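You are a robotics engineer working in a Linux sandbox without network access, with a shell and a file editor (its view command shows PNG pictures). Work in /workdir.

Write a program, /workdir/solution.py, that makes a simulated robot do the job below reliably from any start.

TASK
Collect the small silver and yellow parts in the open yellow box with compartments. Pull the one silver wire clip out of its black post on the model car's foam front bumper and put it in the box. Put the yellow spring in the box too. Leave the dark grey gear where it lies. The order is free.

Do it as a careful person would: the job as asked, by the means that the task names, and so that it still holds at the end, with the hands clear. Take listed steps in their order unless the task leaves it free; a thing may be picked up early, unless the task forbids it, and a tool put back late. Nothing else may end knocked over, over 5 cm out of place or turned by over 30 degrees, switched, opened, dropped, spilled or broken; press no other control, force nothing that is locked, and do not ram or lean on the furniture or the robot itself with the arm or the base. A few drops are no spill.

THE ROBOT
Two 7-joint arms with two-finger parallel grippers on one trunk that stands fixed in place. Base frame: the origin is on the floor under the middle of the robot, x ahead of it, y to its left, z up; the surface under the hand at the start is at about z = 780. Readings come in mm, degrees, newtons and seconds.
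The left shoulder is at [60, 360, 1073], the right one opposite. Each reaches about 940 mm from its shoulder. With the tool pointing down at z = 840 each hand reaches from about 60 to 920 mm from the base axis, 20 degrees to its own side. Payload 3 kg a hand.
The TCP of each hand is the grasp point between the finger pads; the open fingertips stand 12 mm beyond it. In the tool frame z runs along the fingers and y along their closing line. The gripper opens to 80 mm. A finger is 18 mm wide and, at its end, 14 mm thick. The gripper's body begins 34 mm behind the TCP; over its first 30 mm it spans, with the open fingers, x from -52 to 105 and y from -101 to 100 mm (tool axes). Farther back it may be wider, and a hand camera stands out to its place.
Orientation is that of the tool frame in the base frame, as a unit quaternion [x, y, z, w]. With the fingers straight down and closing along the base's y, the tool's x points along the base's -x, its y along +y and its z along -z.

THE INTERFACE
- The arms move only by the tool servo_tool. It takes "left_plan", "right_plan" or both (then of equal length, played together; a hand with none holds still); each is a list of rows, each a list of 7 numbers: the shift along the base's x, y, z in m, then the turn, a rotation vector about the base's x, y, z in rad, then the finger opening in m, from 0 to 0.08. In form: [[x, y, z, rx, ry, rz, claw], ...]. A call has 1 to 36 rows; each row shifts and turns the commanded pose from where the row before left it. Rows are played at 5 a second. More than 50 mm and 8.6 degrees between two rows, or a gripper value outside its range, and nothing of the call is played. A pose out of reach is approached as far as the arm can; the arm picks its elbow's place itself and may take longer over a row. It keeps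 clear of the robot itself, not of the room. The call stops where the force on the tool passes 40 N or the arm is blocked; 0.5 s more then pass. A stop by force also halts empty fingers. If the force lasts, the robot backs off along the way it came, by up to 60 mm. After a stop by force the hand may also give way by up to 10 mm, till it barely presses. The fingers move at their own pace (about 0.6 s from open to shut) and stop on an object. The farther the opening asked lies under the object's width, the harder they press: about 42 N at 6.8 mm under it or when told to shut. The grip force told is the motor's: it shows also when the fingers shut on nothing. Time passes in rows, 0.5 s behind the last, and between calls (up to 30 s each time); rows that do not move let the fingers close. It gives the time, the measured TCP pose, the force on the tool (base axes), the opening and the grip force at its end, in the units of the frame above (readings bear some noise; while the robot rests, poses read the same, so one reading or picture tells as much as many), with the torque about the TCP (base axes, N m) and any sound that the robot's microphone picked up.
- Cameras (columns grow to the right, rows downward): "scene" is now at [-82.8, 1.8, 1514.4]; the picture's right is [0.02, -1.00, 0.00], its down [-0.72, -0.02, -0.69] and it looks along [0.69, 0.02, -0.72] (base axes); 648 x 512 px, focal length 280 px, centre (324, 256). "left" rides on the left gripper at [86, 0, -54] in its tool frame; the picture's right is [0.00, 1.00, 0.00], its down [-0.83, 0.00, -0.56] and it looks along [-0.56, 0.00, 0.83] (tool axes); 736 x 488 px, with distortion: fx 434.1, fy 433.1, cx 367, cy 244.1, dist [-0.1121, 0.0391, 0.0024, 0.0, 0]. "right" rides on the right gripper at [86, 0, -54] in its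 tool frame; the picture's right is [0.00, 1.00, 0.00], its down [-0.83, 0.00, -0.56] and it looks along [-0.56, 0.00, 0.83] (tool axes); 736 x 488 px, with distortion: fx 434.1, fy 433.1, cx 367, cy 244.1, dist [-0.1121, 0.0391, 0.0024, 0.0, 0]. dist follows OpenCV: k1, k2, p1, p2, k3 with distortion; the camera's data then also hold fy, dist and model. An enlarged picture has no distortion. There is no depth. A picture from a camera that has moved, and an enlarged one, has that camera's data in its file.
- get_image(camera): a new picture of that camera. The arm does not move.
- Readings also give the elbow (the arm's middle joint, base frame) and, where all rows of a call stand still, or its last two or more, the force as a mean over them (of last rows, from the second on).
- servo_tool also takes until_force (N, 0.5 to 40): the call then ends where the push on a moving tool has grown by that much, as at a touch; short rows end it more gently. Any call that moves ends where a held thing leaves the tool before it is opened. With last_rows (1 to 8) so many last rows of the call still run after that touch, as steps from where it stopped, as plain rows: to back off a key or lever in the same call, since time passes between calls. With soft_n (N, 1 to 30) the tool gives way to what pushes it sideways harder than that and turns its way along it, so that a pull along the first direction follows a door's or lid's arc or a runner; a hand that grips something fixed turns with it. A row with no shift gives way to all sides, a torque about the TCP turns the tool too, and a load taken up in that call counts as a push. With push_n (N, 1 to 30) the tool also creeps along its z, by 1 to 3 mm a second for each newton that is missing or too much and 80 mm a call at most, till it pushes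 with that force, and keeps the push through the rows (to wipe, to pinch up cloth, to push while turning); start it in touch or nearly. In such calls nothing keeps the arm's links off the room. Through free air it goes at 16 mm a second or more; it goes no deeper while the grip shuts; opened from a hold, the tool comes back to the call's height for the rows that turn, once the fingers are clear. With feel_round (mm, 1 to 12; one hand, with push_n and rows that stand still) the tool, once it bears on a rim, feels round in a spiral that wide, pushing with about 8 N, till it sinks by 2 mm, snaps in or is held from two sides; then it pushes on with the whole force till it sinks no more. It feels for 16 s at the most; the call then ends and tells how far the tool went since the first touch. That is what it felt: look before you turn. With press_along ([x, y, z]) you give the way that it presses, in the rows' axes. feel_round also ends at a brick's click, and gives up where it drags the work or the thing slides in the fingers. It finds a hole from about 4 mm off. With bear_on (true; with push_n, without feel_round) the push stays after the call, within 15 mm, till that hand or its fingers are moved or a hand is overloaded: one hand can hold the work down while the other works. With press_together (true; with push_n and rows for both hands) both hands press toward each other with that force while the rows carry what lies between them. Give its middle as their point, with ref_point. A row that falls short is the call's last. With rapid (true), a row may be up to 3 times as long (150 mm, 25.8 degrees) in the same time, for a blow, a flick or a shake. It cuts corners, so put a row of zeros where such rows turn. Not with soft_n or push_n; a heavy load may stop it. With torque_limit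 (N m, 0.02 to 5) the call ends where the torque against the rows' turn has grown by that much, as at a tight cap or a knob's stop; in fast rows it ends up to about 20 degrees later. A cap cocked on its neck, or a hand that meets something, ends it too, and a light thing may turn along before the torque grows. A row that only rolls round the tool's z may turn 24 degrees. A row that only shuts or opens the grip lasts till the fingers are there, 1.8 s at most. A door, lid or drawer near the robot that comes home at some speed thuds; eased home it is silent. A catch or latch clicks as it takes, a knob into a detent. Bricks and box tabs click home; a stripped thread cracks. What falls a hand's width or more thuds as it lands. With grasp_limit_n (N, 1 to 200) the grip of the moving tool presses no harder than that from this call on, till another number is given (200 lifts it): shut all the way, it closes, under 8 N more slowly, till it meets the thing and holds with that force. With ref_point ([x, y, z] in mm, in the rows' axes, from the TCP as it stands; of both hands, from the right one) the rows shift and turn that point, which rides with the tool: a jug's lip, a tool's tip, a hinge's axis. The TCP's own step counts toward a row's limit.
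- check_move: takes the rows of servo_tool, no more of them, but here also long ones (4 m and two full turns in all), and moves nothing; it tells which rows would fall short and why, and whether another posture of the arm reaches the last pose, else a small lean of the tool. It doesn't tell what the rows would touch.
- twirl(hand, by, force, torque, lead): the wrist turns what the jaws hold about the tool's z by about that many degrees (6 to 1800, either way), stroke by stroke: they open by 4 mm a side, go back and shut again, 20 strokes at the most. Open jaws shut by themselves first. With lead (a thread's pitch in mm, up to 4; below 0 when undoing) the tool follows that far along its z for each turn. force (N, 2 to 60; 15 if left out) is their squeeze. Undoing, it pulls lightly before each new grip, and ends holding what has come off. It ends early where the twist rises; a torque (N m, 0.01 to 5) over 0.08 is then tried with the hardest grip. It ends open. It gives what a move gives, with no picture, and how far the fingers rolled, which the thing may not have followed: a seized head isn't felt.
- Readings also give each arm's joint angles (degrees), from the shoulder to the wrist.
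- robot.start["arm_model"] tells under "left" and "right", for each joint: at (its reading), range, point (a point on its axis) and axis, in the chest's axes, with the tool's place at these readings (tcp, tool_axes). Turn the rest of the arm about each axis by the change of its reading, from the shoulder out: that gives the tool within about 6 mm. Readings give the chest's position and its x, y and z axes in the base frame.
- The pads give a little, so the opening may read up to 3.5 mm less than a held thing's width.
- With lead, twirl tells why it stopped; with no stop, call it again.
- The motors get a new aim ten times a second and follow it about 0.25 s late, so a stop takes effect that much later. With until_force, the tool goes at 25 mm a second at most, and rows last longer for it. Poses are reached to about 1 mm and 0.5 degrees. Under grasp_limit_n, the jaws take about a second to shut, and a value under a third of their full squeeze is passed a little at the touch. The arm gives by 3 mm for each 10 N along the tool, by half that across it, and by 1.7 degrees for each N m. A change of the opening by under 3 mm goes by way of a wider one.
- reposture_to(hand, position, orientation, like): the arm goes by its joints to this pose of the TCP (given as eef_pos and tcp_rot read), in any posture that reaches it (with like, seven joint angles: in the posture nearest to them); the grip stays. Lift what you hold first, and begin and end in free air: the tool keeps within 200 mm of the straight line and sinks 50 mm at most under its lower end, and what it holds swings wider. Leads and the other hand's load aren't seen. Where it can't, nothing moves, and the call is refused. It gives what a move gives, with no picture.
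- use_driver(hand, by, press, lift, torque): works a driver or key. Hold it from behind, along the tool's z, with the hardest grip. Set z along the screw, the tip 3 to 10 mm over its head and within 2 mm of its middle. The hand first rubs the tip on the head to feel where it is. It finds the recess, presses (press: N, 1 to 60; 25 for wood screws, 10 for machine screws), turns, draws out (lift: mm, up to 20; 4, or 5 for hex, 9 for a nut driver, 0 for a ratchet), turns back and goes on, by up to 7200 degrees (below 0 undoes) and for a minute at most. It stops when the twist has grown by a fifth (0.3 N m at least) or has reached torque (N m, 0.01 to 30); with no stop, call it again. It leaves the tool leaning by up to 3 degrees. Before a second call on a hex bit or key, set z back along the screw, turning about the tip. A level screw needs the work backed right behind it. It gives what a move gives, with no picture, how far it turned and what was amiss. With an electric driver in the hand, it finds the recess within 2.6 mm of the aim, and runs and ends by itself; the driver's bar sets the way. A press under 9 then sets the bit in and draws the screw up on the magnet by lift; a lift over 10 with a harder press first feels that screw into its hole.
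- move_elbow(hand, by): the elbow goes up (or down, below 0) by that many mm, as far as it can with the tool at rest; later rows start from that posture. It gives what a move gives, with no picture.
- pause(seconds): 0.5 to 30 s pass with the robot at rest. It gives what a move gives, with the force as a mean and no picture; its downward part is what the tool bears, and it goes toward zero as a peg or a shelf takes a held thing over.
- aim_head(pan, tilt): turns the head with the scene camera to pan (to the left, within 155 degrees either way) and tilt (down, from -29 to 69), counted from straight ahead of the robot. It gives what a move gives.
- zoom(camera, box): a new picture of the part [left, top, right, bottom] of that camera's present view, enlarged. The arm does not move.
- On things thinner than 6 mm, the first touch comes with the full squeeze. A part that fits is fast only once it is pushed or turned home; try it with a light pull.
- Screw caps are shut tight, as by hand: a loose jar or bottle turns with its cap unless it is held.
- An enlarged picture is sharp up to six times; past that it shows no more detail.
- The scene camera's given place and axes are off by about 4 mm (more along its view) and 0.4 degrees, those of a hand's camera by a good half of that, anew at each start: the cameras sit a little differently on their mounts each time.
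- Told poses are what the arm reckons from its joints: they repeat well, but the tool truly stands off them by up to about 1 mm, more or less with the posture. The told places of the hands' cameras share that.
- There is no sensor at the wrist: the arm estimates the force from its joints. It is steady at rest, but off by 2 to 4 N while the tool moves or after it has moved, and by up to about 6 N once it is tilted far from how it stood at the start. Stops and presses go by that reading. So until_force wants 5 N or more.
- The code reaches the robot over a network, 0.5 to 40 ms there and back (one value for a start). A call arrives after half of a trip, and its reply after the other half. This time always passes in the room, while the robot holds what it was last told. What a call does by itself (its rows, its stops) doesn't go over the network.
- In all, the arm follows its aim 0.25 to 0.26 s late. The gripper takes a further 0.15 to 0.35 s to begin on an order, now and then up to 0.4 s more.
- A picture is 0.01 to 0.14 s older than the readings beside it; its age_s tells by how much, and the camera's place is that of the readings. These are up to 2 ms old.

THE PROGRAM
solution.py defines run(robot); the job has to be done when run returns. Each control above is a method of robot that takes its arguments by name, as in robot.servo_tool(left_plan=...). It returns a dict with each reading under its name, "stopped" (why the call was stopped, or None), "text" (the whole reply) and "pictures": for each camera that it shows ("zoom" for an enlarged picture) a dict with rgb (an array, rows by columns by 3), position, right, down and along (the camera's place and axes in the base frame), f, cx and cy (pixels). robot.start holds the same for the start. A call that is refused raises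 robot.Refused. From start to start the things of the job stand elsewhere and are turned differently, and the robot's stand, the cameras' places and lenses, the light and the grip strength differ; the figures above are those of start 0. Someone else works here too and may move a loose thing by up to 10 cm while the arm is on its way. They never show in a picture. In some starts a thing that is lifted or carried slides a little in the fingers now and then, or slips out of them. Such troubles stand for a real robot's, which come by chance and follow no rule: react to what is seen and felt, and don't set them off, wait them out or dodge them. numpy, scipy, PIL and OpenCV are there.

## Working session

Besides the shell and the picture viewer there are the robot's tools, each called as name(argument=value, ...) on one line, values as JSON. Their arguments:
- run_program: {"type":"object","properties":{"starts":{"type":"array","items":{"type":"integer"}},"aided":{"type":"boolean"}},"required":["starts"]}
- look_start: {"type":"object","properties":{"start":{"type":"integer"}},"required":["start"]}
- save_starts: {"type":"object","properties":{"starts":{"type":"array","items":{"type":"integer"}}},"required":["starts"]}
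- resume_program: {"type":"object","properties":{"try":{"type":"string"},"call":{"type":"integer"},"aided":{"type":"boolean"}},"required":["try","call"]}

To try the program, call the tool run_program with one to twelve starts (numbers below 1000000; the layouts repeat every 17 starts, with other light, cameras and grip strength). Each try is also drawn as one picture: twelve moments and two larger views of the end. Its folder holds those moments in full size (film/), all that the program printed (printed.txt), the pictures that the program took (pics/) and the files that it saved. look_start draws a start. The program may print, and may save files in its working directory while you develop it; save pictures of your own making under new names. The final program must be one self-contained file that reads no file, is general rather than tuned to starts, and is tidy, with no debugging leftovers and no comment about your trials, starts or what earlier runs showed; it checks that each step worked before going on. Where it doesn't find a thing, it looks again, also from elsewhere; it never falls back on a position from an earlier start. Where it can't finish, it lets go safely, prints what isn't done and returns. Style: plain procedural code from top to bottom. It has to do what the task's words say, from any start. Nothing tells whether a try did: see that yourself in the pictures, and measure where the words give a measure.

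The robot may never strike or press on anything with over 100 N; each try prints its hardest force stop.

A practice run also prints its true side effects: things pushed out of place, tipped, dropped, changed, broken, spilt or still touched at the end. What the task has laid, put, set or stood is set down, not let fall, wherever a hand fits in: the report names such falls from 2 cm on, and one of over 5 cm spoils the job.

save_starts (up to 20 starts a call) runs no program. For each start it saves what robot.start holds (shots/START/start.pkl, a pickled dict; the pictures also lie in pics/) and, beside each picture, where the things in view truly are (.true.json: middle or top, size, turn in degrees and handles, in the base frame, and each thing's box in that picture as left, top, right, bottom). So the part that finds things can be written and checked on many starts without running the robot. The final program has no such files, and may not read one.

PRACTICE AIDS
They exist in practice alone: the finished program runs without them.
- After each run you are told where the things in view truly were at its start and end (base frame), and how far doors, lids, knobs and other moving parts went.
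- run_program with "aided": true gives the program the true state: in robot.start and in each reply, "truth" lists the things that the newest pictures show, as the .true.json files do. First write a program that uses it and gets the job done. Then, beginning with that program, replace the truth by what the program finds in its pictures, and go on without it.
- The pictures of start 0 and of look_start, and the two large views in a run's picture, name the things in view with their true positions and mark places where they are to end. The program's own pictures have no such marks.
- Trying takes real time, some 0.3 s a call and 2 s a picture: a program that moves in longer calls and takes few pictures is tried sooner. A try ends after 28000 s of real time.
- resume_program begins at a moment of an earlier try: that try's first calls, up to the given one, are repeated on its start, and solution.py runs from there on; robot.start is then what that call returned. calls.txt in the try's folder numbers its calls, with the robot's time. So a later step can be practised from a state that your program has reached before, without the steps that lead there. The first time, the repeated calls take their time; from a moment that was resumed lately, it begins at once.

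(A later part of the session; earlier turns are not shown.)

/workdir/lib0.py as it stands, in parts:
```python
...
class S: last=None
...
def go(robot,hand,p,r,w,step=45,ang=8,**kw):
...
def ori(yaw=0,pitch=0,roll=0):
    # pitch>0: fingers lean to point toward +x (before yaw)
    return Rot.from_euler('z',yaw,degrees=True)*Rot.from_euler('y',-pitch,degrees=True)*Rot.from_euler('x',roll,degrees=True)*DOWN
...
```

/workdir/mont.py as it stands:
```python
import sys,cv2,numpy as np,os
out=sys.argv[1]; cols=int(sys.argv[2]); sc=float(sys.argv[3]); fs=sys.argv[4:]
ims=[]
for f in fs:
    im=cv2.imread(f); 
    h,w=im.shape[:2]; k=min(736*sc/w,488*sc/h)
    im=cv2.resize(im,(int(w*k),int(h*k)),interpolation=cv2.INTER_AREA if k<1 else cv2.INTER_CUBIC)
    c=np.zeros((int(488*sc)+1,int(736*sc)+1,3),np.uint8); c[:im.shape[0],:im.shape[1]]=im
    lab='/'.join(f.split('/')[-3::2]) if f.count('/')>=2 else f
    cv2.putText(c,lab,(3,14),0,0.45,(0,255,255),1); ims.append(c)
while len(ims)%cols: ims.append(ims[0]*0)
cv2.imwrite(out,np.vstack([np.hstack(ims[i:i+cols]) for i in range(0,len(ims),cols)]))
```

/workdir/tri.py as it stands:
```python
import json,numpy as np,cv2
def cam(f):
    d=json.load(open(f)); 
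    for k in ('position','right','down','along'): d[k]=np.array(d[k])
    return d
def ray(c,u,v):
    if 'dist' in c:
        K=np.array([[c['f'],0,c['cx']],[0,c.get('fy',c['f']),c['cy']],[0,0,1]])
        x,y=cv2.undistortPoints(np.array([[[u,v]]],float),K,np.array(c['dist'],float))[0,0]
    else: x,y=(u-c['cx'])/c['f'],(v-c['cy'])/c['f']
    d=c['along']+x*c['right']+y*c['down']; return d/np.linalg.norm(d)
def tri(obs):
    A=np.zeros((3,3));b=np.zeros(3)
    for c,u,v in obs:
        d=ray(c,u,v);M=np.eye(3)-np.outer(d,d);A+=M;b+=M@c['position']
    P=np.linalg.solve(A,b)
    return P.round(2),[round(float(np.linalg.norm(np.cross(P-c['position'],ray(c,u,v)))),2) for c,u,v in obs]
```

View /workdir/v/a.png

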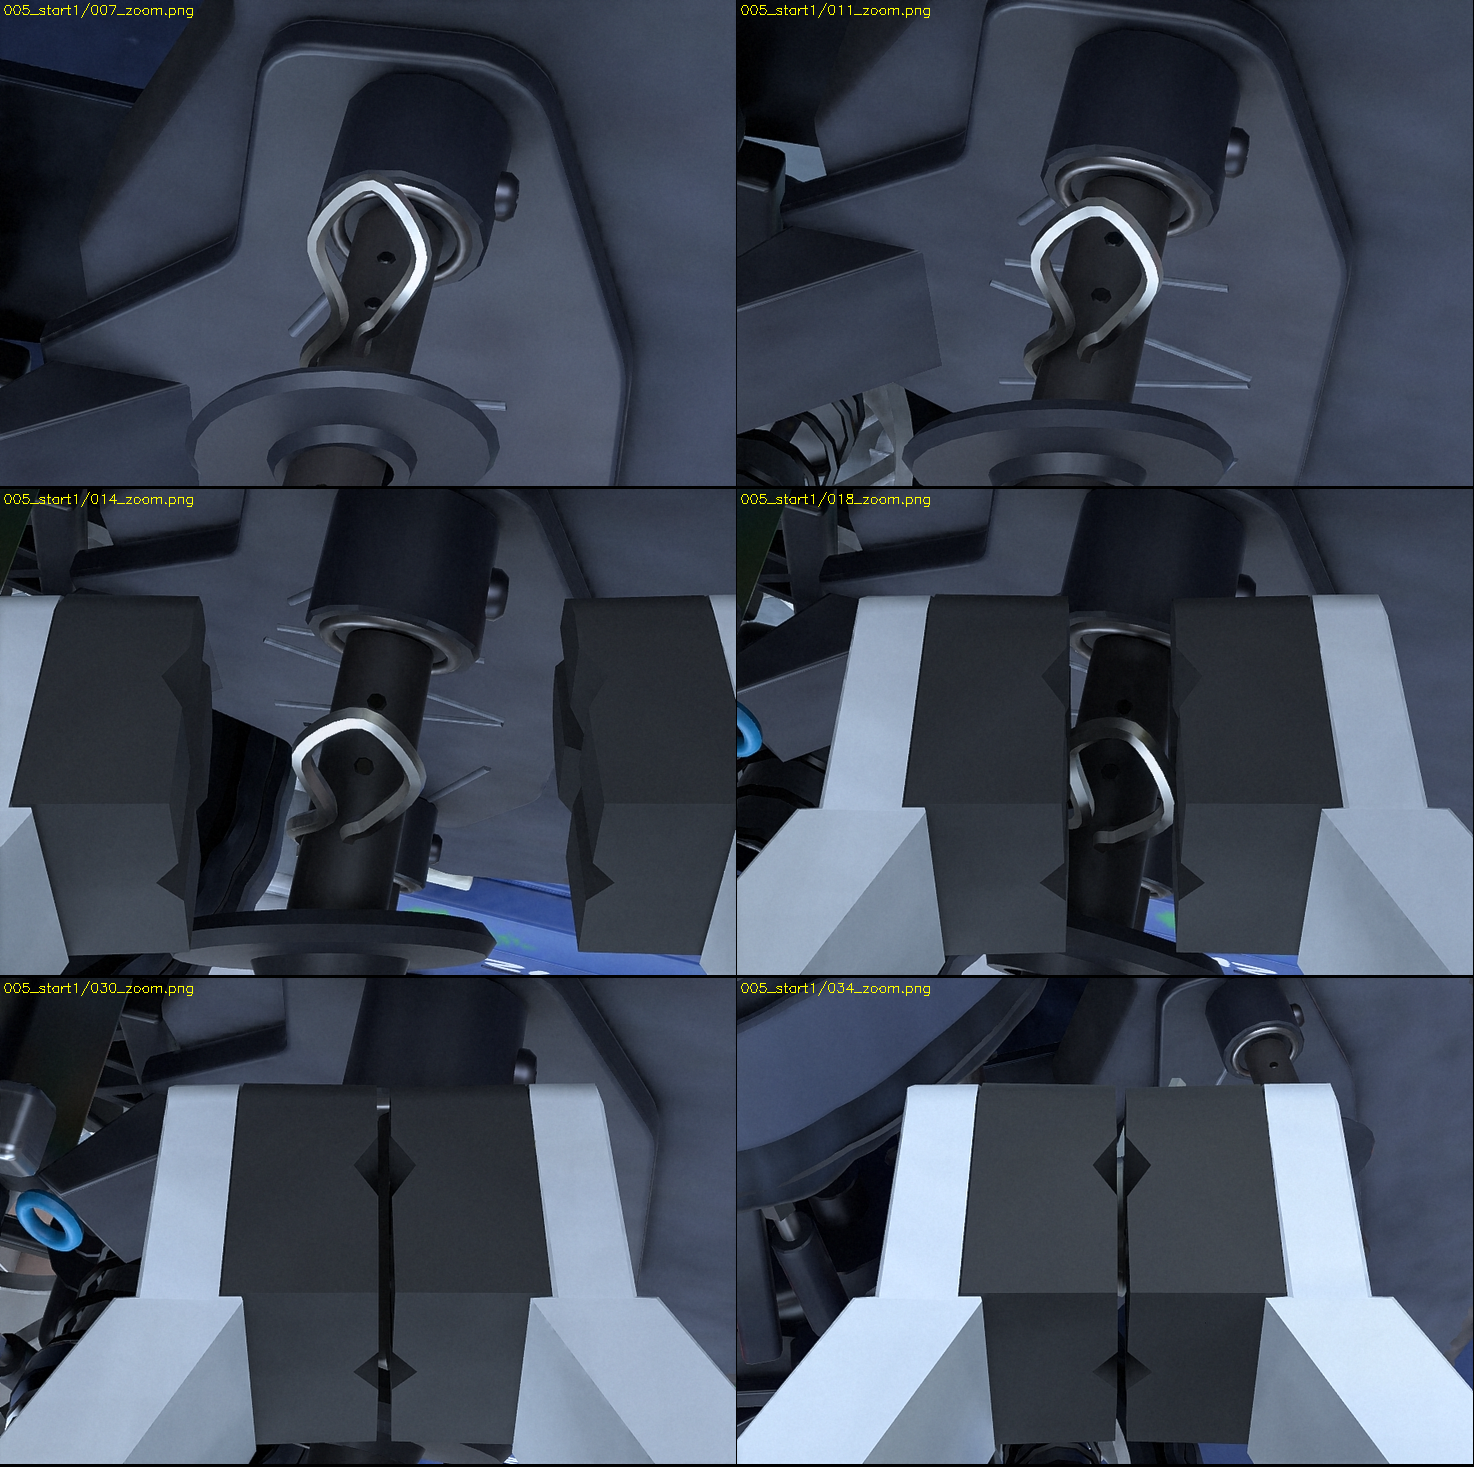

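```bash
cd /workdir; cat > exp4.py <<'EOF'
def show(tag):
    L=S.last
    T={t['name']:t for t in L.get('truth',[])}
    c=T.get('body clip',{}); p=T.get('front left body pad',{})
    print(tag,L['clock'],L['stopped'],L['left_eef_pos'],'F',L['left_wrist_force'],'w',L['left_width'],L['left_grasp_force'],'clip',c.get('centre'),c.get('yaw'),c.get('tilt'),c.get('foot_top_z'),'pad',p.get('centre'),p.get('now'))
def run(robot):
    S.last=robot.start
    T={t['name']:t for t in robot.start['truth']}
    c=np.array(T['body clip']['centre'])
    loop=c+[-9.5,0,0]
    r=ori(0,12)
    tcp=loop-r.apply([-4.5,0,6.5])
    z=r.apply([0,0,1])
    go(robot,'left',tcp-z*100,r,24)
    go(robot,'left',tcp-z*30,r,24)
    go(robot,'left',tcp,r,24,step=5,until_force=8)
    def pic(): robot.zoom(camera='left',box=[367-110,488-146,367+110,488])
    pic();robot.get_image(camera='left')
    S.last=robot.servo_tool(left_plan=[[0,0,0,0,0,0,0]],grasp_limit_n=12);show('shut')
    S.last=robot.pause(seconds=0.5);show('shut')
    pic();robot.get_image(camera='left')
    for i in range(10):
        S.last=robot.servo_tool(left_plan=[[-0.0015,0,0,0,0,0,0]]*2);show('pull')
        if i in (2,5): pic();robot.get_image(camera='left')
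    pic()
EOF
cat lib0.py exp4.py > solution.py
```

```text
(no output)
```

run_program(starts=[0], aided=true)

```text
start 0: the program ran to its end; ended at 17 s after 24 calls; force stops 0; side effects: clip is still touched; picture: runs/006_start0/film.png
truly, at the start (base frame, mm): front left body pad middle [740.0, 187.0, 922.0], turned to -0.0 degrees (shut -12.0, open 12.0); body clip middle [736.0, 187.0, 912.0], turned -90.0 degrees; parts tray middle [382.0, 7.0, 795.0], turned -89.0 degrees; shock spring middle [470.0, -110.0, 802.0], turned -90.0 degrees; rear left body pad middle [700.0, -284.0, 955.0], turned to -0.0 degrees (shut -12.0, open 12.0); rear left wheel nut middle [650.0, -226.0, 880.0], turned -90.0 degrees; rear left wheel hub middle [662.0, -226.0, 880.0], turned to 0.0 degrees (shut 0.0, open 360.0); rear left wheel middle [672.0, -226.0, 880.0], turned -90.0 degrees; rear left tyre warmer middle [671.0, -226.0, 879.0], turned -90.0 degrees; black battery plug middle [738.0, -54.0, 888.0], turned -90.0 degrees; black battery lead middle [786.0, -31.0, 923.0]; left battery strap middle [753.0, -115.0, 881.0], turned to -0.0 degrees (shut 0.0, open 100.0); motor fan rotor middle [729.0, 0.0, 876.0], turned to 0.0 degrees (shut 0.0, open 360.0); dusting brush middle [680.0, 390.0, 791.0], turned -4.0 degrees; battery pack middle [753.0, -120.0, 867.0], turned -90.0 degrees; front left wheel nut middle [650.0, 104.0, 880.0], turned -90.0 degrees
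truly, at the end (base frame, mm): front left body pad middle [740.0, 187.0, 922.0], turned to -0.1 degrees (shut -12.0, open 12.0); body clip middle [706.0, 187.0, 912.0], turned -90.0 degrees; parts tray middle [382.0, 7.0, 795.0], turned -89.0 degrees; shock spring middle [470.0, -110.0, 802.0], turned -90.0 degrees; front left steering knuckle middle [682.0, 104.0, 882.0], turned to 0.0 degrees (shut -18.0, open 18.0); front left wheel middle [672.0, 104.0, 880.0], turned -90.0 degrees; front left tyre warmer middle [672.0, 104.0, 879.0], turned -90.0 degrees; front left wheel hub middle [662.0, 104.0, 880.0], turned to -0.0 degrees (shut 0.0, open 360.0); front left wheel nut middle [650.0, 104.0, 880.0], turned -90.0 degrees; leaf crumb middle [684.0, 243.0, 784.0], turned -112.0 degrees; front right body pad middle [860.0, 187.0, 922.0], turned to -0.0 degrees (shut -12.0, open 12.0); car power button middle [837.0, 64.0, 902.0], slid to -0.0 (shut 0.0, open 2.0); motor fan rotor middle [729.0, 0.0, 876.0], turned to -0.0 degrees (shut 0.0, open 360.0); model race car middle [797.0, -47.0, 949.0], turned -90.0 degrees; front left warmer lead middle [791.0, 31.0, 787.0]; black battery lead middle [786.0, -31.0, 923.0]
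truly, parts that move: front left body pad turns from -12 (shut) to 12 (open) degrees: -0 at the start, -0.6 to -0 on the way, -0.1 at the end; rear left body pad turns from -12 (shut) to 12 (open) degrees: -0 at the start, -0 to -0 on the way, -0 at the end; rear left wheel hub turns from 0 (shut) to 360 (open) degrees: 0 at the start, 0 to 0 on the way, 0 at the end; left battery strap turns from 0 (shut) to 100 (open) degrees: -0 at the start, -0 to -0 on the way, -0 at the end; motor fan rotor turns from 0 (shut) to 360 (open) degrees: 0 at the start, 0 to 0 on the way, -0 at the end; middle body pad turns from -4 (shut) to 44 (open) degrees: -0 at the start, -0 to -0 on the way, -0 at the end; front left steering knuckle turns from -18 (shut) to 18 (open) degrees: 0 at the start, 0 to 0 on the way, 0 at the end; front left wheel hub turns from 0 (shut) to 360 (open) degrees: -0 at the start, -0 to -0 on the way, -0 at the end
go left [ 700.   187.  1015.2] -> [ 699.4  186.2 1014.5] rot err 0.13 F [0.1, -0.9, 0.5] w 24.2 0.0 [5.3, 17.5, 11.2, 107.3, -9.4, 44.3, 21.7]
go left [714.5 187.  946.8] -> [715.7 187.5 947.6] rot err 0.17 F [-0.4, -1.9, 0.5] w 24.2 0.0 [6.1, 25.3, 9.8, 106.3, -11.6, 37.5, 22.9]
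go left [720.7 187.  917.4] -> [720.1 186.9 917.9] rot err 0.35 F [-0.4, 0.1, 0.6] w 24.2 0.1 [6.8, 28.7, 8.9, 105.7, -12.6, 34.9, 24.2]
shut 6.9 None [719.9, 187.0, 917.5] F [-1.1, 0.1, 0.8] w 8.6 23.6 clip [736.0, 187.0, 912.0] -90.0 90 [909.0, 916.0] pad [740.0, 187.0, 922.0] -0.3
shut 7.9 None [719.8, 187.0, 917.5] F [-1.8, 0.3, 1.2] w 8.6 22.9 clip [736.0, 187.0, 912.0] -90.0 90 [908.0, 916.0] pad [740.0, 187.0, 922.0] -0.6
pull 8.8 None [717.0, 186.9, 917.4] F [0.6, -0.3, 1.0] w 8.6 22.9 clip [733.0, 187.0, 912.0] -90.0 90 [908.0, 916.0] pad [740.0, 187.0, 922.0] -0.1
pull 9.8 None [714.2, 186.7, 917.3] F [1.0, -0.5, 0.5] w 8.6 23.2 clip [731.0, 187.0, 912.0] -90.0 90 [908.0, 916.0] pad [740.0, 187.0, 922.0] -0.1
pull 10.7 None [711.7, 186.9, 917.0] F [1.2, -0.7, -0.1] w 8.6 23.4 clip [728.0, 187.0, 912.0] -90.0 90 [908.0, 916.0] pad [740.0, 187.0, 922.0] -0.1
pull 11.7 None [707.9, 186.6, 917.1] F [1.8, -1.1, 0.6] w 8.6 23.2 clip [724.0, 187.0, 912.0] -90.0 91 [908.0, 916.0] pad [740.0, 187.0, 922.0] -0.1
pull 12.6 None [705.4, 186.8, 917.2] F [1.6, -0.7, 0.5] w 8.6 23.3 clip [721.0, 187.0, 912.0] -90.0 90 [908.0, 916.0] pad [740.0, 187.0, 922.0] -0.1
pull 13.5 None [702.4, 187.0, 917.4] F [1.5, -1.1, -0.3] w 8.6 23.0 clip [719.0, 187.0, 912.0] -90.0 90 [908.0, 916.0] pad [740.0, 187.0, 922.0] -0.1
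pull 14.5 None [699.8, 187.0, 917.3] F [1.1, -0.2, 0.1] w 8.6 23.1 clip [716.0, 187.0, 912.0] -90.0 90 [908.0, 916.0] pad [740.0, 187.0, 922.0] -0.1
pull 15.4 None [696.2, 186.7, 917.0] F [1.2, -0.8, 0.0] w 8.6 23.1 clip [713.0, 187.0, 912.0] -90.0 90 [908.0, 916.0] pad [740.0, 187.0, 922.0] -0.1
pull 16.3 None [693.2, 186.7, 917.8] F [1.7, -0.7, -0.1] w 8.6 23.5 clip [709.0, 187.0, 912.0] -90.0 90 [909.0, 916.0] pad [740.0, 187.0, 922.0] -0.1
pull 17.2 None [690.4, 186.5, 917.3] F [1.2, -0.8, -0.1] w 8.6 22.8 clip [706.0, 187.0, 912.0] -90.0 90 [908.0, 916.0] pad [740.0, 187.0, 922.0] -0.1
```

```bash
cd /workdir; R=$(ls -d runs/* | tail -1); head -8 $R/printed.txt; Z=($(ls $R/pics/*zoom.png)); python3 mont.py v/a.png 3 0.7 ${Z[@]}
```

```text
go left [ 700.   187.  1015.2] -> [ 699.4  186.2 1014.5] rot err 0.13 F [0.1, -0.9, 0.5] w 24.2 0.0 [5.3, 17.5, 11.2, 107.3, -9.4, 44.3, 21.7]
go left [714.5 187.  946.8] -> [715.7 187.5 947.6] rot err 0.17 F [-0.4, -1.9, 0.5] w 24.2 0.0 [6.1, 25.3, 9.8, 106.3, -11.6, 37.5, 22.9]
go left [720.7 187.  917.4] -> [720.1 186.9 917.9] rot err 0.35 F [-0.4, 0.1, 0.6] w 24.2 0.1 [6.8, 28.7, 8.9, 105.7, -12.6, 34.9, 24.2]
shut 6.9 None [719.9, 187.0, 917.5] F [-1.1, 0.1, 0.8] w 8.6 23.6 clip [736.0, 187.0, 912.0] -90.0 90 [909.0, 916.0] pad [740.0, 187.0, 922.0] -0.3
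shut 7.9 None [719.8, 187.0, 917.5] F [-1.8, 0.3, 1.2] w 8.6 22.9 clip [736.0, 187.0, 912.0] -90.0 90 [908.0, 916.0] pad [740.0, 187.0, 922.0] -0.6
pull 8.8 None [717.0, 186.9, 917.4] F [0.6, -0.3, 1.0] w 8.6 22.9 clip [733.0, 187.0, 912.0] -90.0 90 [908.0, 916.0] pad [740.0, 187.0, 922.0] -0.1
pull 9.8 None [714.2, 186.7, 917.3] F [1.0, -0.5, 0.5] w 8.6 23.2 clip [731.0, 187.0, 912.0] -90.0 90 [908.0, 916.0] pad [740.0, 187.0, 922.0] -0.1
pull 10.7 None [711.7, 186.9, 917.0] F [1.2, -0.7, -0.1] w 8.6 23.4 clip [728.0, 187.0, 912.0] -90.0 90 [908.0, 916.0] pad [740.0, 187.0, 922.0] -0.1
```

View /workdir/v/a.png

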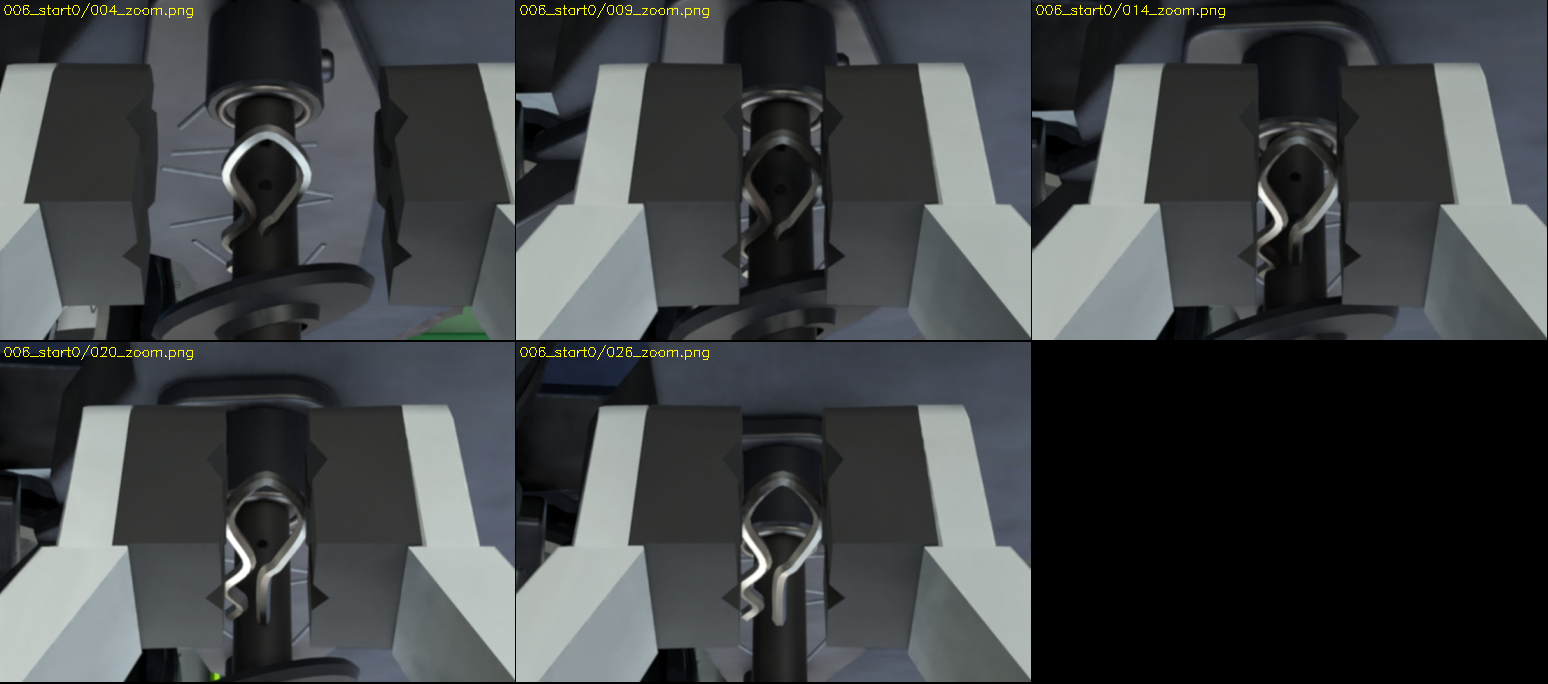

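```bash
cd /workdir; python3 -c "
from tri import *
P='runs/003_start1/pics/'
import copy
def tool(c):
    # camera in the tool frame, nominal mount
    d=dict(c); d['position']=np.array([86.,0,-54]); d['right']=np.array([0,1.,0]); d['along']=np.array([-0.5634,0,0.8262]); d['down']=np.array([-0.8262,0,-0.5634]); return d
Z={w:tool(cam(P+k+'_zoom.json')) for w,k in ((19.8,'014'),(0,'019'),(40,'010'))}
def obs(w,s,u,v):
    c=dict(Z[w]); c['position']=c['position']-np.array([0,s*w/2,0]); return (c,u,v)
print('pad corner',tri([obs(19.8,-1,60,317),obs(0,-1,247,317),obs(19.8,1,712,317),obs(0,1,525,317)]))
for n,a,b,c,d in (('pad corner',(60,317),(247,317),(712,317),(525,317)),('step',(82,319),(269,319),(691,320),(504,319)),('strip top',(103,107),(262,107),(666,106),(506,106)),('back edge far',(113,473),(280,473),(656,474),(489,474))):
    print(n,tri([obs(19.8,-1,*a),obs(0,-1,*b)]),tri([obs(19.8,1,*c),obs(0,1,*d)]))
"
python3 - <<'EOF'
import pickle,cv2,numpy as np
ims=[]
for s in range(8):
  for h in ('left','right'):
    d=pickle.load(open(f'/workdir/shots/{s}/start.pkl','rb'))
    im=d['pictures'][h]['rgb'][355:488,70:220]
    ims.append(cv2.resize(im,None,fx=1.5,fy=1.5))
cv2.imwrite('/workdir/v/a.png',np.vstack([np.hstack(ims[i:i+8]) for i in (0,8)])[...,::-1])
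d=pickle.load(open(f'/workdir/shots/3/start.pkl','rb'))
from scipy.spatial.transform import Rotation as R
for s in range(4):
  d=pickle.load(open(f'/workdir/shots/{s}/start.pkl','rb'))
  for h in ('left','right'):
    r=R.from_quat(d[h+'_tcp_rot']);p=d['pictures'][h]
    print(r.inv().apply(p['position']-d[h+'_eef_pos']).round(2),r.inv().apply(p['along']).round(4),d[h+'_width'])
EOF
```

```text
pad corner (array([ 53.14,   0.46, -34.23]), [1.54, 3.54, 1.53, 3.53])
pad corner (array([ 17.91,  -6.4 , -13.03]), [0.0, 0.0]) (array([ 17.91,   8.32, -13.03]), [0.0, 0.0])
step (array([ 17.82,  -5.24, -13.09]), [0.0, 0.0]) (array([ 17.78,   7.21, -13.09]), [0.02, 0.02])
strip top (array([16.72, -6.59,  1.55]), [0.0, 0.0]) (array([17.2 ,  8.54,  1.24]), [0.0, 0.0])
back edge far (array([  2.11,  -5.21, -13.33]), [0.0, 0.0]) (array([  2.06,   7.18, -13.37]), [0.0, 0.0])
[ 86.2  -0.2 -54.8] [-5.628e-01 -3.000e-04  8.266e-01] 80.0
[ 85.9   0.6 -54.6] [-5.636e-01  1.000e-04  8.261e-01] 80.0
[ 86.4   -0.37 -54.5 ] [-5.627e-01  1.000e-04  8.267e-01] 80.0
[ 86.1   0.6 -54.8] [-0.5622 -0.0009  0.827 ] 80.0
[ 86.8   -0.17 -54.7 ] [-0.5619 -0.0009  0.8272] 80.1
[ 85.79   0.9  -54.77] [-0.5607 -0.0013  0.828 ] 80.1
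[ 84.9    0.37 -54.7 ] [-5.628e-01 -1.000e-04  8.265e-01] 80.0
[ 85.   -0.6 -55.1] [-0.5622 -0.0013  0.827 ] 80.0
```

View /workdir/v/a.png

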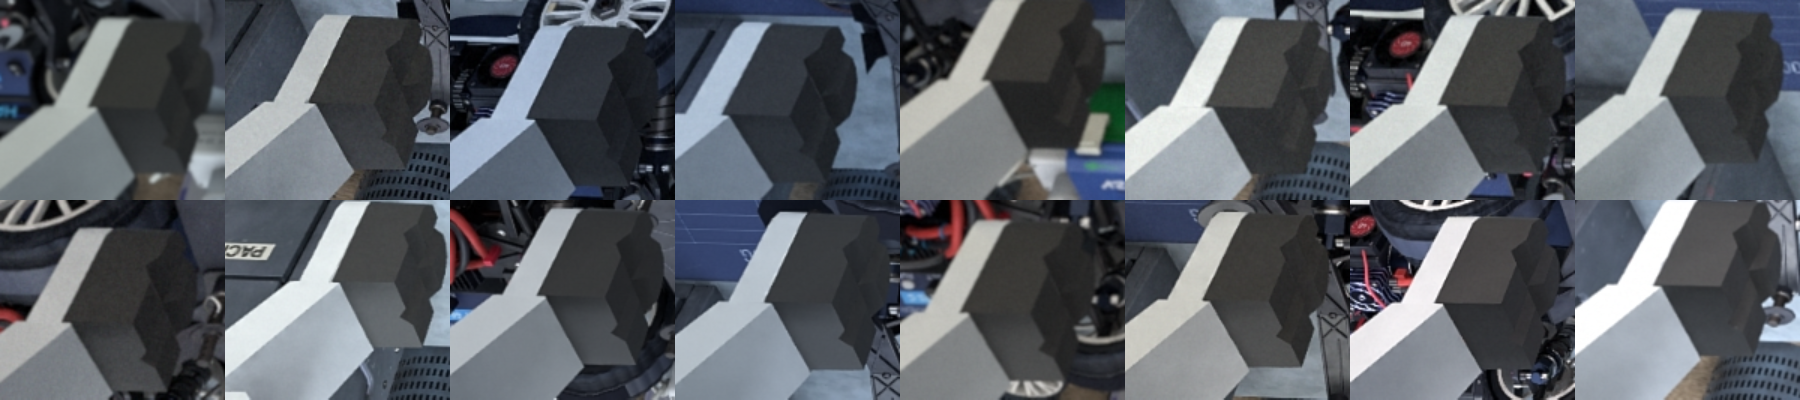

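```bash
cd /workdir; cat > cal_dev.py <<'EOF'
import pickle,json,cv2,numpy as np
from scipy.spatial.transform import Rotation as R
from scipy import ndimage as ndi, optimize as opt
def project(pic,P):
    d=np.asarray(P,float)-pic['position']; z=d@pic['along']; x=d@pic['right']/z; y=d@pic['down']/z
    if 'dist' in pic:
        k1,k2,p1,p2,k3=pic['dist']; r=x*x+y*y; g=1+r*(k1+r*(k2+r*k3))
        x,y=x*g+2*p1*x*y+p2*(r+2*x*x),y*g+p1*(r+2*y*y)+2*p2*x*y
    return np.stack([pic['cx']+pic['f']*x,pic['cy']+pic.get('fy',pic['f'])*y],-1)
def load(f):
    d=json.load(open(f+'.json'))
    for k in ('position','right','down','along'): d[k]=np.array(d[k])
    d['rgb']=cv2.imread(f+'.png')[...,::-1].copy(); return d
def to_tool(p,pos,quat):
    r=R.from_quat(quat).inv(); q=dict(p); q['position']=r.apply(p['position']-pos)
    for k in ('right','down','along'): q[k]=r.apply(p[k])
    return q
def samp(img,uv): return ndi.map_coordinates(img,[uv[...,1],uv[...,0]],order=1,mode='nearest')
def edges(w,ya,yb,X=8.8,Z=-5.7):
    D=[];B=[];e=0.3
    for s in(-1,1):
        for z in np.linspace(Z+0.6,8,14): D.append((X,s*(w/2+ya-e),z));B.append((X,s*(w/2+ya+e),z))
        for y in np.linspace(yb+.3,ya-.3,4): D.append((X,s*(w/2+y),Z+e));B.append((X,s*(w/2+y),Z-e))
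        for x in np.linspace(X-1,-6,14): D.append((x,s*(w/2+yb-e),Z));B.append((x,s*(w/2+yb+e),Z))
    return np.array(D),np.array(B)
def fit(p,w,ya,yb):
    g=np.log(ndi.gaussian_filter(p['rgb'].astype(np.float32).mean(2),0.7)+10)
    D,B=edges(w,ya,yb)
    sc=lambda o:(samp(g,project(p,B+o[...,None,:]))-samp(g,project(p,D+o[...,None,:]))).mean(-1)
    best=np.zeros(3)
    for half,st in((6,0.4),(0.6,0.1),(0.1,0.025)):
        a=np.arange(-half,half+1e-6,st); G=best+np.stack(np.meshgrid(a,a,a,indexing='ij'),-1).reshape(-1,3)
        s=sc(G); best=G[s.argmax()]
    return best,s.max()
if __name__=='__main__':
    P='runs/003_start1/pics/'
    for ya,yb in((8.5,7.2),(8.7,7.3),(9.0,7.7),(9.5,8.2),(8.7,7.0),(8.7,7.6)):
        print(ya,yb,end=' ')
        for k,w in(('004',80),('009',40),('013',19.8)):
            p=load(P+k+'_left'); p=to_tool(p,np.array([560.,200,950]),[0,1,0,0]); p['position']=np.array([86.4,-.37,-54.5]);p['right']=np.array([0,1.,0]);p['along']=np.array([-.5627,0,.8267]);p['down']=np.array([-.8267,0,-.5627])
            o,s=fit(p,w,ya,yb); print(o.round(2),round(s,3),end=' ')
        print()
EOF
python3 cal_dev.py
```

```text
8.5 7.2 [ 2.7   0.58 -3.72] 0.913 [ 3.65  0.58 -4.25] 0.994 [ 5.33  0.58 -5.22] 1.005 
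8.7 7.3 [ 2.45  0.6  -3.62] 0.895 [ 3.25  0.58 -4.05] 0.973 [ 4.7   0.58 -4.87] 0.983 
9.0 7.7 [ 1.95  0.6  -3.27] 0.912 [ 2.35  0.63 -3.45] 0.988 [ 3.3  0.6 -4. ] 1.002 
9.5 8.2 [ 1.18  0.6  -2.8 ] 0.911 [ 1.05  0.63 -2.65] 0.985 [ 1.3   0.63 -2.77] 0.994 
8.7 7.0 [ 2.43  0.6  -3.87] 0.811 [ 3.38  0.58 -4.4 ] 0.836 [ 4.5   0.58 -5.72] 0.814 
8.7 7.6 [ 2.35  0.6  -3.37] 0.928 [ 3.05  0.6  -3.72] 0.987 [ 4.25  0.58 -4.42] 0.993 
```

```bash
cd /workdir; python3 - <<'EOF'
from cal_dev import *
O=[];TP=[]
for s in range(17):
    d=pickle.load(open(f'shots/{s}/start.pkl','rb'))
    for h in('left','right'):
        p=to_tool(d['pictures'][h],np.array(d[h+'_eef_pos']),d[h+'_tcp_rot'])
        o,sc=fit(p,d[h+'_width'],9.55,8.35); O.append(o);TP.append(p['position'])
        print(s,h,o.round(2),round(sc,2),p['position'].round(1),(p['position']-o).round(1))
O=np.array(O);TP=np.array(TP);print(O.mean(0),O.std(0),TP.mean(0),TP.std(0),(TP-O).mean(0),(TP-O).std(0))
EOF
```

```text
0 left [-0.92  0.53 -0.07] 0.61 [ 86.2  -0.2 -54.8] [ 87.1  -0.7 -54.7]
0 right [-1.75  0.13  0.7 ] 0.84 [ 85.9   0.6 -54.6] [ 87.6   0.5 -55.3]
1 left [ 1.08  0.65 -2.65] 0.92 [ 86.4  -0.4 -54.5] [ 85.3  -1.  -51.8]
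1 right [ 0.75 -2.9  -2.42] 0.77 [ 86.1   0.6 -54.8] [ 85.4   3.5 -52.4]
2 left [ 0.6  -1.52  3.65] 0.7 [ 86.8  -0.2 -54.7] [ 86.2   1.4 -58.4]
2 right [-0.47  0.8  -0.2 ] 0.76 [ 85.8   0.9 -54.8] [ 86.3   0.1 -54.6]
3 left [-0.32  2.23 -1.02] 0.75 [ 84.9   0.4 -54.7] [ 85.2  -1.9 -53.7]
3 right [-1.52 -1.12  1.2 ] 0.71 [ 85.   -0.6 -55.1] [ 86.5   0.5 -56.3]
4 left [ 0.75  0.73 -3.75] 0.69 [ 85.8   1.1 -54.6] [ 85.    0.4 -50.9]
4 right [-4.55  0.38  6.03] 0.78 [ 85.1   0.3 -54.7] [ 89.7  -0.1 -60.7]
5 left [1.15 1.83 0.58] 0.73 [ 86.6   0.6 -54.4] [ 85.5  -1.2 -55. ]
5 right [-0.2   2.8  -0.52] 0.72 [ 84.9   1.1 -54.9] [ 85.1  -1.7 -54.3]
6 left [ 1.13 -0.67 -2.9 ] 0.65 [ 85.2   0.2 -54.8] [ 84.1   0.9 -51.9]
6 right [-0.27 -1.55  0.5 ] 0.73 [ 85.8  -0.8 -54.8] [ 86.1   0.7 -55.3]
7 left [-1.72  0.23  1.38] 0.73 [ 85.8   0.7 -54.7] [ 87.5   0.4 -56.1]
7 right [2.   0.65 0.78] 0.76 [ 85.2   0.2 -54.6] [ 83.2  -0.5 -55.4]
8 left [-4.65 -0.2   1.23] 0.77 [ 85.1  -0.7 -54.7] [ 89.7  -0.5 -55.9]
8 right [ 3.35 -2.07 -2.75] 0.81 [ 85.9  -0.3 -54.7] [ 82.6   1.8 -52. ]
9 left [-0.2  -0.62  2.53] 0.67 [ 86.    0.4 -54.4] [ 86.2   1.  -57. ]
9 right [ 2.1  -2.37 -2.25] 0.83 [ 85.2   0.2 -54.6] [ 83.1   2.6 -52.3]
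10 left [-1.27  1.98  3.88] 0.83 [ 85.9   0.4 -54.4] [ 87.2  -1.6 -58.3]
10 right [ 2.03  1.43 -3.8 ] 0.88 [ 84.9  -0.1 -54.8] [ 82.9  -1.5 -51. ]
11 left [-4.17  1.68  2.7 ] 0.81 [ 85.   -0.1 -54.6] [ 89.2  -1.8 -57.3]
11 right [-3.97 -0.02  6.18] 0.8 [ 85.8  -0.5 -54.5] [ 89.8  -0.5 -60.7]
12 left [ 1.63  0.93 -2.62] 0.84 [ 85.6  -0.7 -54.7] [ 84.   -1.6 -52.1]
12 right [ 3.33 -1.27 -4.42] 0.68 [ 86.3  -0.3 -54.7] [ 83.    1.  -50.3]
13 left [-1.7   0.35  1.45] 0.76 [ 85.4  -0.9 -54.5] [ 87.1  -1.3 -56. ]
13 right [0.83 0.33 0.  ] 0.67 [ 86.4  -0.4 -54.5] [ 85.6  -0.7 -54.5]
14 left [-1.6  -1.17  1.  ] 0.74 [ 86.5  -0.2 -54.5] [ 88.1   1.  -55.5]
14 right [-0.65  2.58  0.83] 0.64 [ 85.7   0.7 -54.6] [ 86.3  -1.9 -55.4]
15 left [0.65 1.3  4.03] 0.87 [ 86.3  -0.6 -54.6] [ 85.6  -1.9 -58.6]
15 right [ 5.33 -0.5  -2.87] 0.81 [ 86.    0.5 -54.5] [ 80.7   1.  -51.6]
16 left [-0.6   1.08  0.68] 0.8 [ 86.1  -0.2 -54.9] [ 86.7  -1.2 -55.6]
16 right [ 0.83 -0.3  -0.25] 0.73 [ 85.9   0.5 -54.8] [ 85.1   0.8 -54.6]
[-0.09044118  0.18308824  0.19852941] [2.20720757 1.38643269 2.66043272] [ 8.57503201e+01  7.22899889e-02 -5.46625510e+01] [0.53452937 0.55246275 0.15593815] [ 85.84076123  -0.11079825 -54.86108044] [2.1202993  1.35069697 2.62821698]
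```

```bash
cd /workdir; cat >> cal_dev.py <<'EOF'
def fixed(p,o):
    q=dict(p); # o in tool frame; the camera's axes give the tool's
    A=np.array([[0,1,0],[-.8265,0,-.563],[-.563,0,.8265]]); oc=A@o
    q['position']=p['position']-(oc[0]*p['right']+oc[1]*p['down']+oc[2]*p['along']); return q
def ortho(p,c,a,b,half,res):
    s=np.arange(-half[0],half[0]+1e-6,res);t=np.arange(-half[1],half[1]+1e-6,res)
    P=np.asarray(c,float)+s[None,:,None]*np.asarray(a)+t[:,None,None]*np.asarray(b)
    uv=project(p,P).astype(np.float32); return cv2.remap(p['rgb'],uv[...,0],uv[...,1],cv2.INTER_LINEAR)
def grid(im,half,res,step):
    im=im.copy()
    for k in range(-20,21):
        x=int(round((k*step+half[0])/res)); y=int(round((k*step+half[1])/res))
        cv2.line(im,(x,0),(x,8),(255,0,0),1);cv2.line(im,(0,y),(8,y),(255,0,0),1)
        cv2.putText(im,str(k*step),(x-8,20),0,0.33,(255,255,255));cv2.putText(im,str(k*step),(10,y+3),0,0.33,(255,255,255))
    return im
EOF
python3 - <<'EOF'
from cal_dev import *
P='runs/002_start0/pics/'
oR=np.array([-1.75,.13,.7]);oL=np.array([-.92,.53,-.07])
y=np.radians(-89);a=np.array([np.cos(y),np.sin(y),0]);b=np.array([-a[1],a[0],0])
ims=[]
for k in('031','034'):
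    p=fixed(load(P+k+'_zoom'),oR)
    im=ortho(p,[382,7,811],a,b,(90,72),0.25); ims.append(grid(im,(90,72),.25,10))
    f=im.astype(float); g=f[...,0]+f[...,1]-f[...,2]
    from scipy.signal import find_peaks
    for name,prof,h in(('x,y<0',g[60:200].mean(0),90),('x,y>0',g[330:450].mean(0),90),('y',g[:,380:450].mean(1),72)):
        pk,pr=find_peaks(prof,prominence=35,width=1); print(k,name,[(round(l*.25-h,1),round(r*.25-h,1)) for l,r in zip(pr['left_ips'],pr['right_ips'])])
p=fixed(load(P+'009_left'),oL)
w=grid(ortho(p,[652,104,880],[0,1,0],[0,0,-1],(72,72),.25),(72,72),.25,10)
cv2.imwrite('v/a.png',np.hstack(ims+[w])[...,::-1])
EOF
```

```text
031 x,y<0 [(np.float64(-80.4), np.float64(-78.3)), (np.float64(-48.4), np.float64(-46.5)), (np.float64(-24.1), np.float64(-7.8)), (np.float64(-1.5), np.float64(0.2)), (np.float64(14.9), np.float64(61.3)), (np.float64(71.8), np.float64(79.3))]
031 x,y>0 [(np.float64(-80.4), np.float64(-77.8)), (np.float64(-49.0), np.float64(-34.2)), (np.float64(-29.5), np.float64(-25.8)), (np.float64(-17.8), np.float64(16.2)), (np.float64(21.2), np.float64(25.1)), (np.float64(70.2), np.float64(79.3))]
031 y [(np.float64(-63.9), np.float64(-56.9)), (np.float64(-2.4), np.float64(-0.1)), (np.float64(22.1), np.float64(45.0)), (np.float64(55.3), np.float64(63.7))]
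034 x,y<0 [(np.float64(-80.2), np.float64(-78.0)), (np.float64(-48.1), np.float64(-46.3)), (np.float64(-21.9), np.float64(-6.6)), (np.float64(-1.4), np.float64(0.4)), (np.float64(68.4), np.float64(79.4))]
034 x,y>0 [(np.float64(-80.2), np.float64(-76.0)), (np.float64(-51.6), np.float64(-33.6)), (np.float64(-29.3), np.float64(-26.0)), (np.float64(1.6), np.float64(15.8)), (np.float64(20.9), np.float64(25.2)), (np.float64(67.9), np.float64(79.2))]
034 y [(np.float64(-68.6), np.float64(-62.8)), (np.float64(-9.0), np.float64(-1.1)), (np.float64(50.5), np.float64(62.7))]
```

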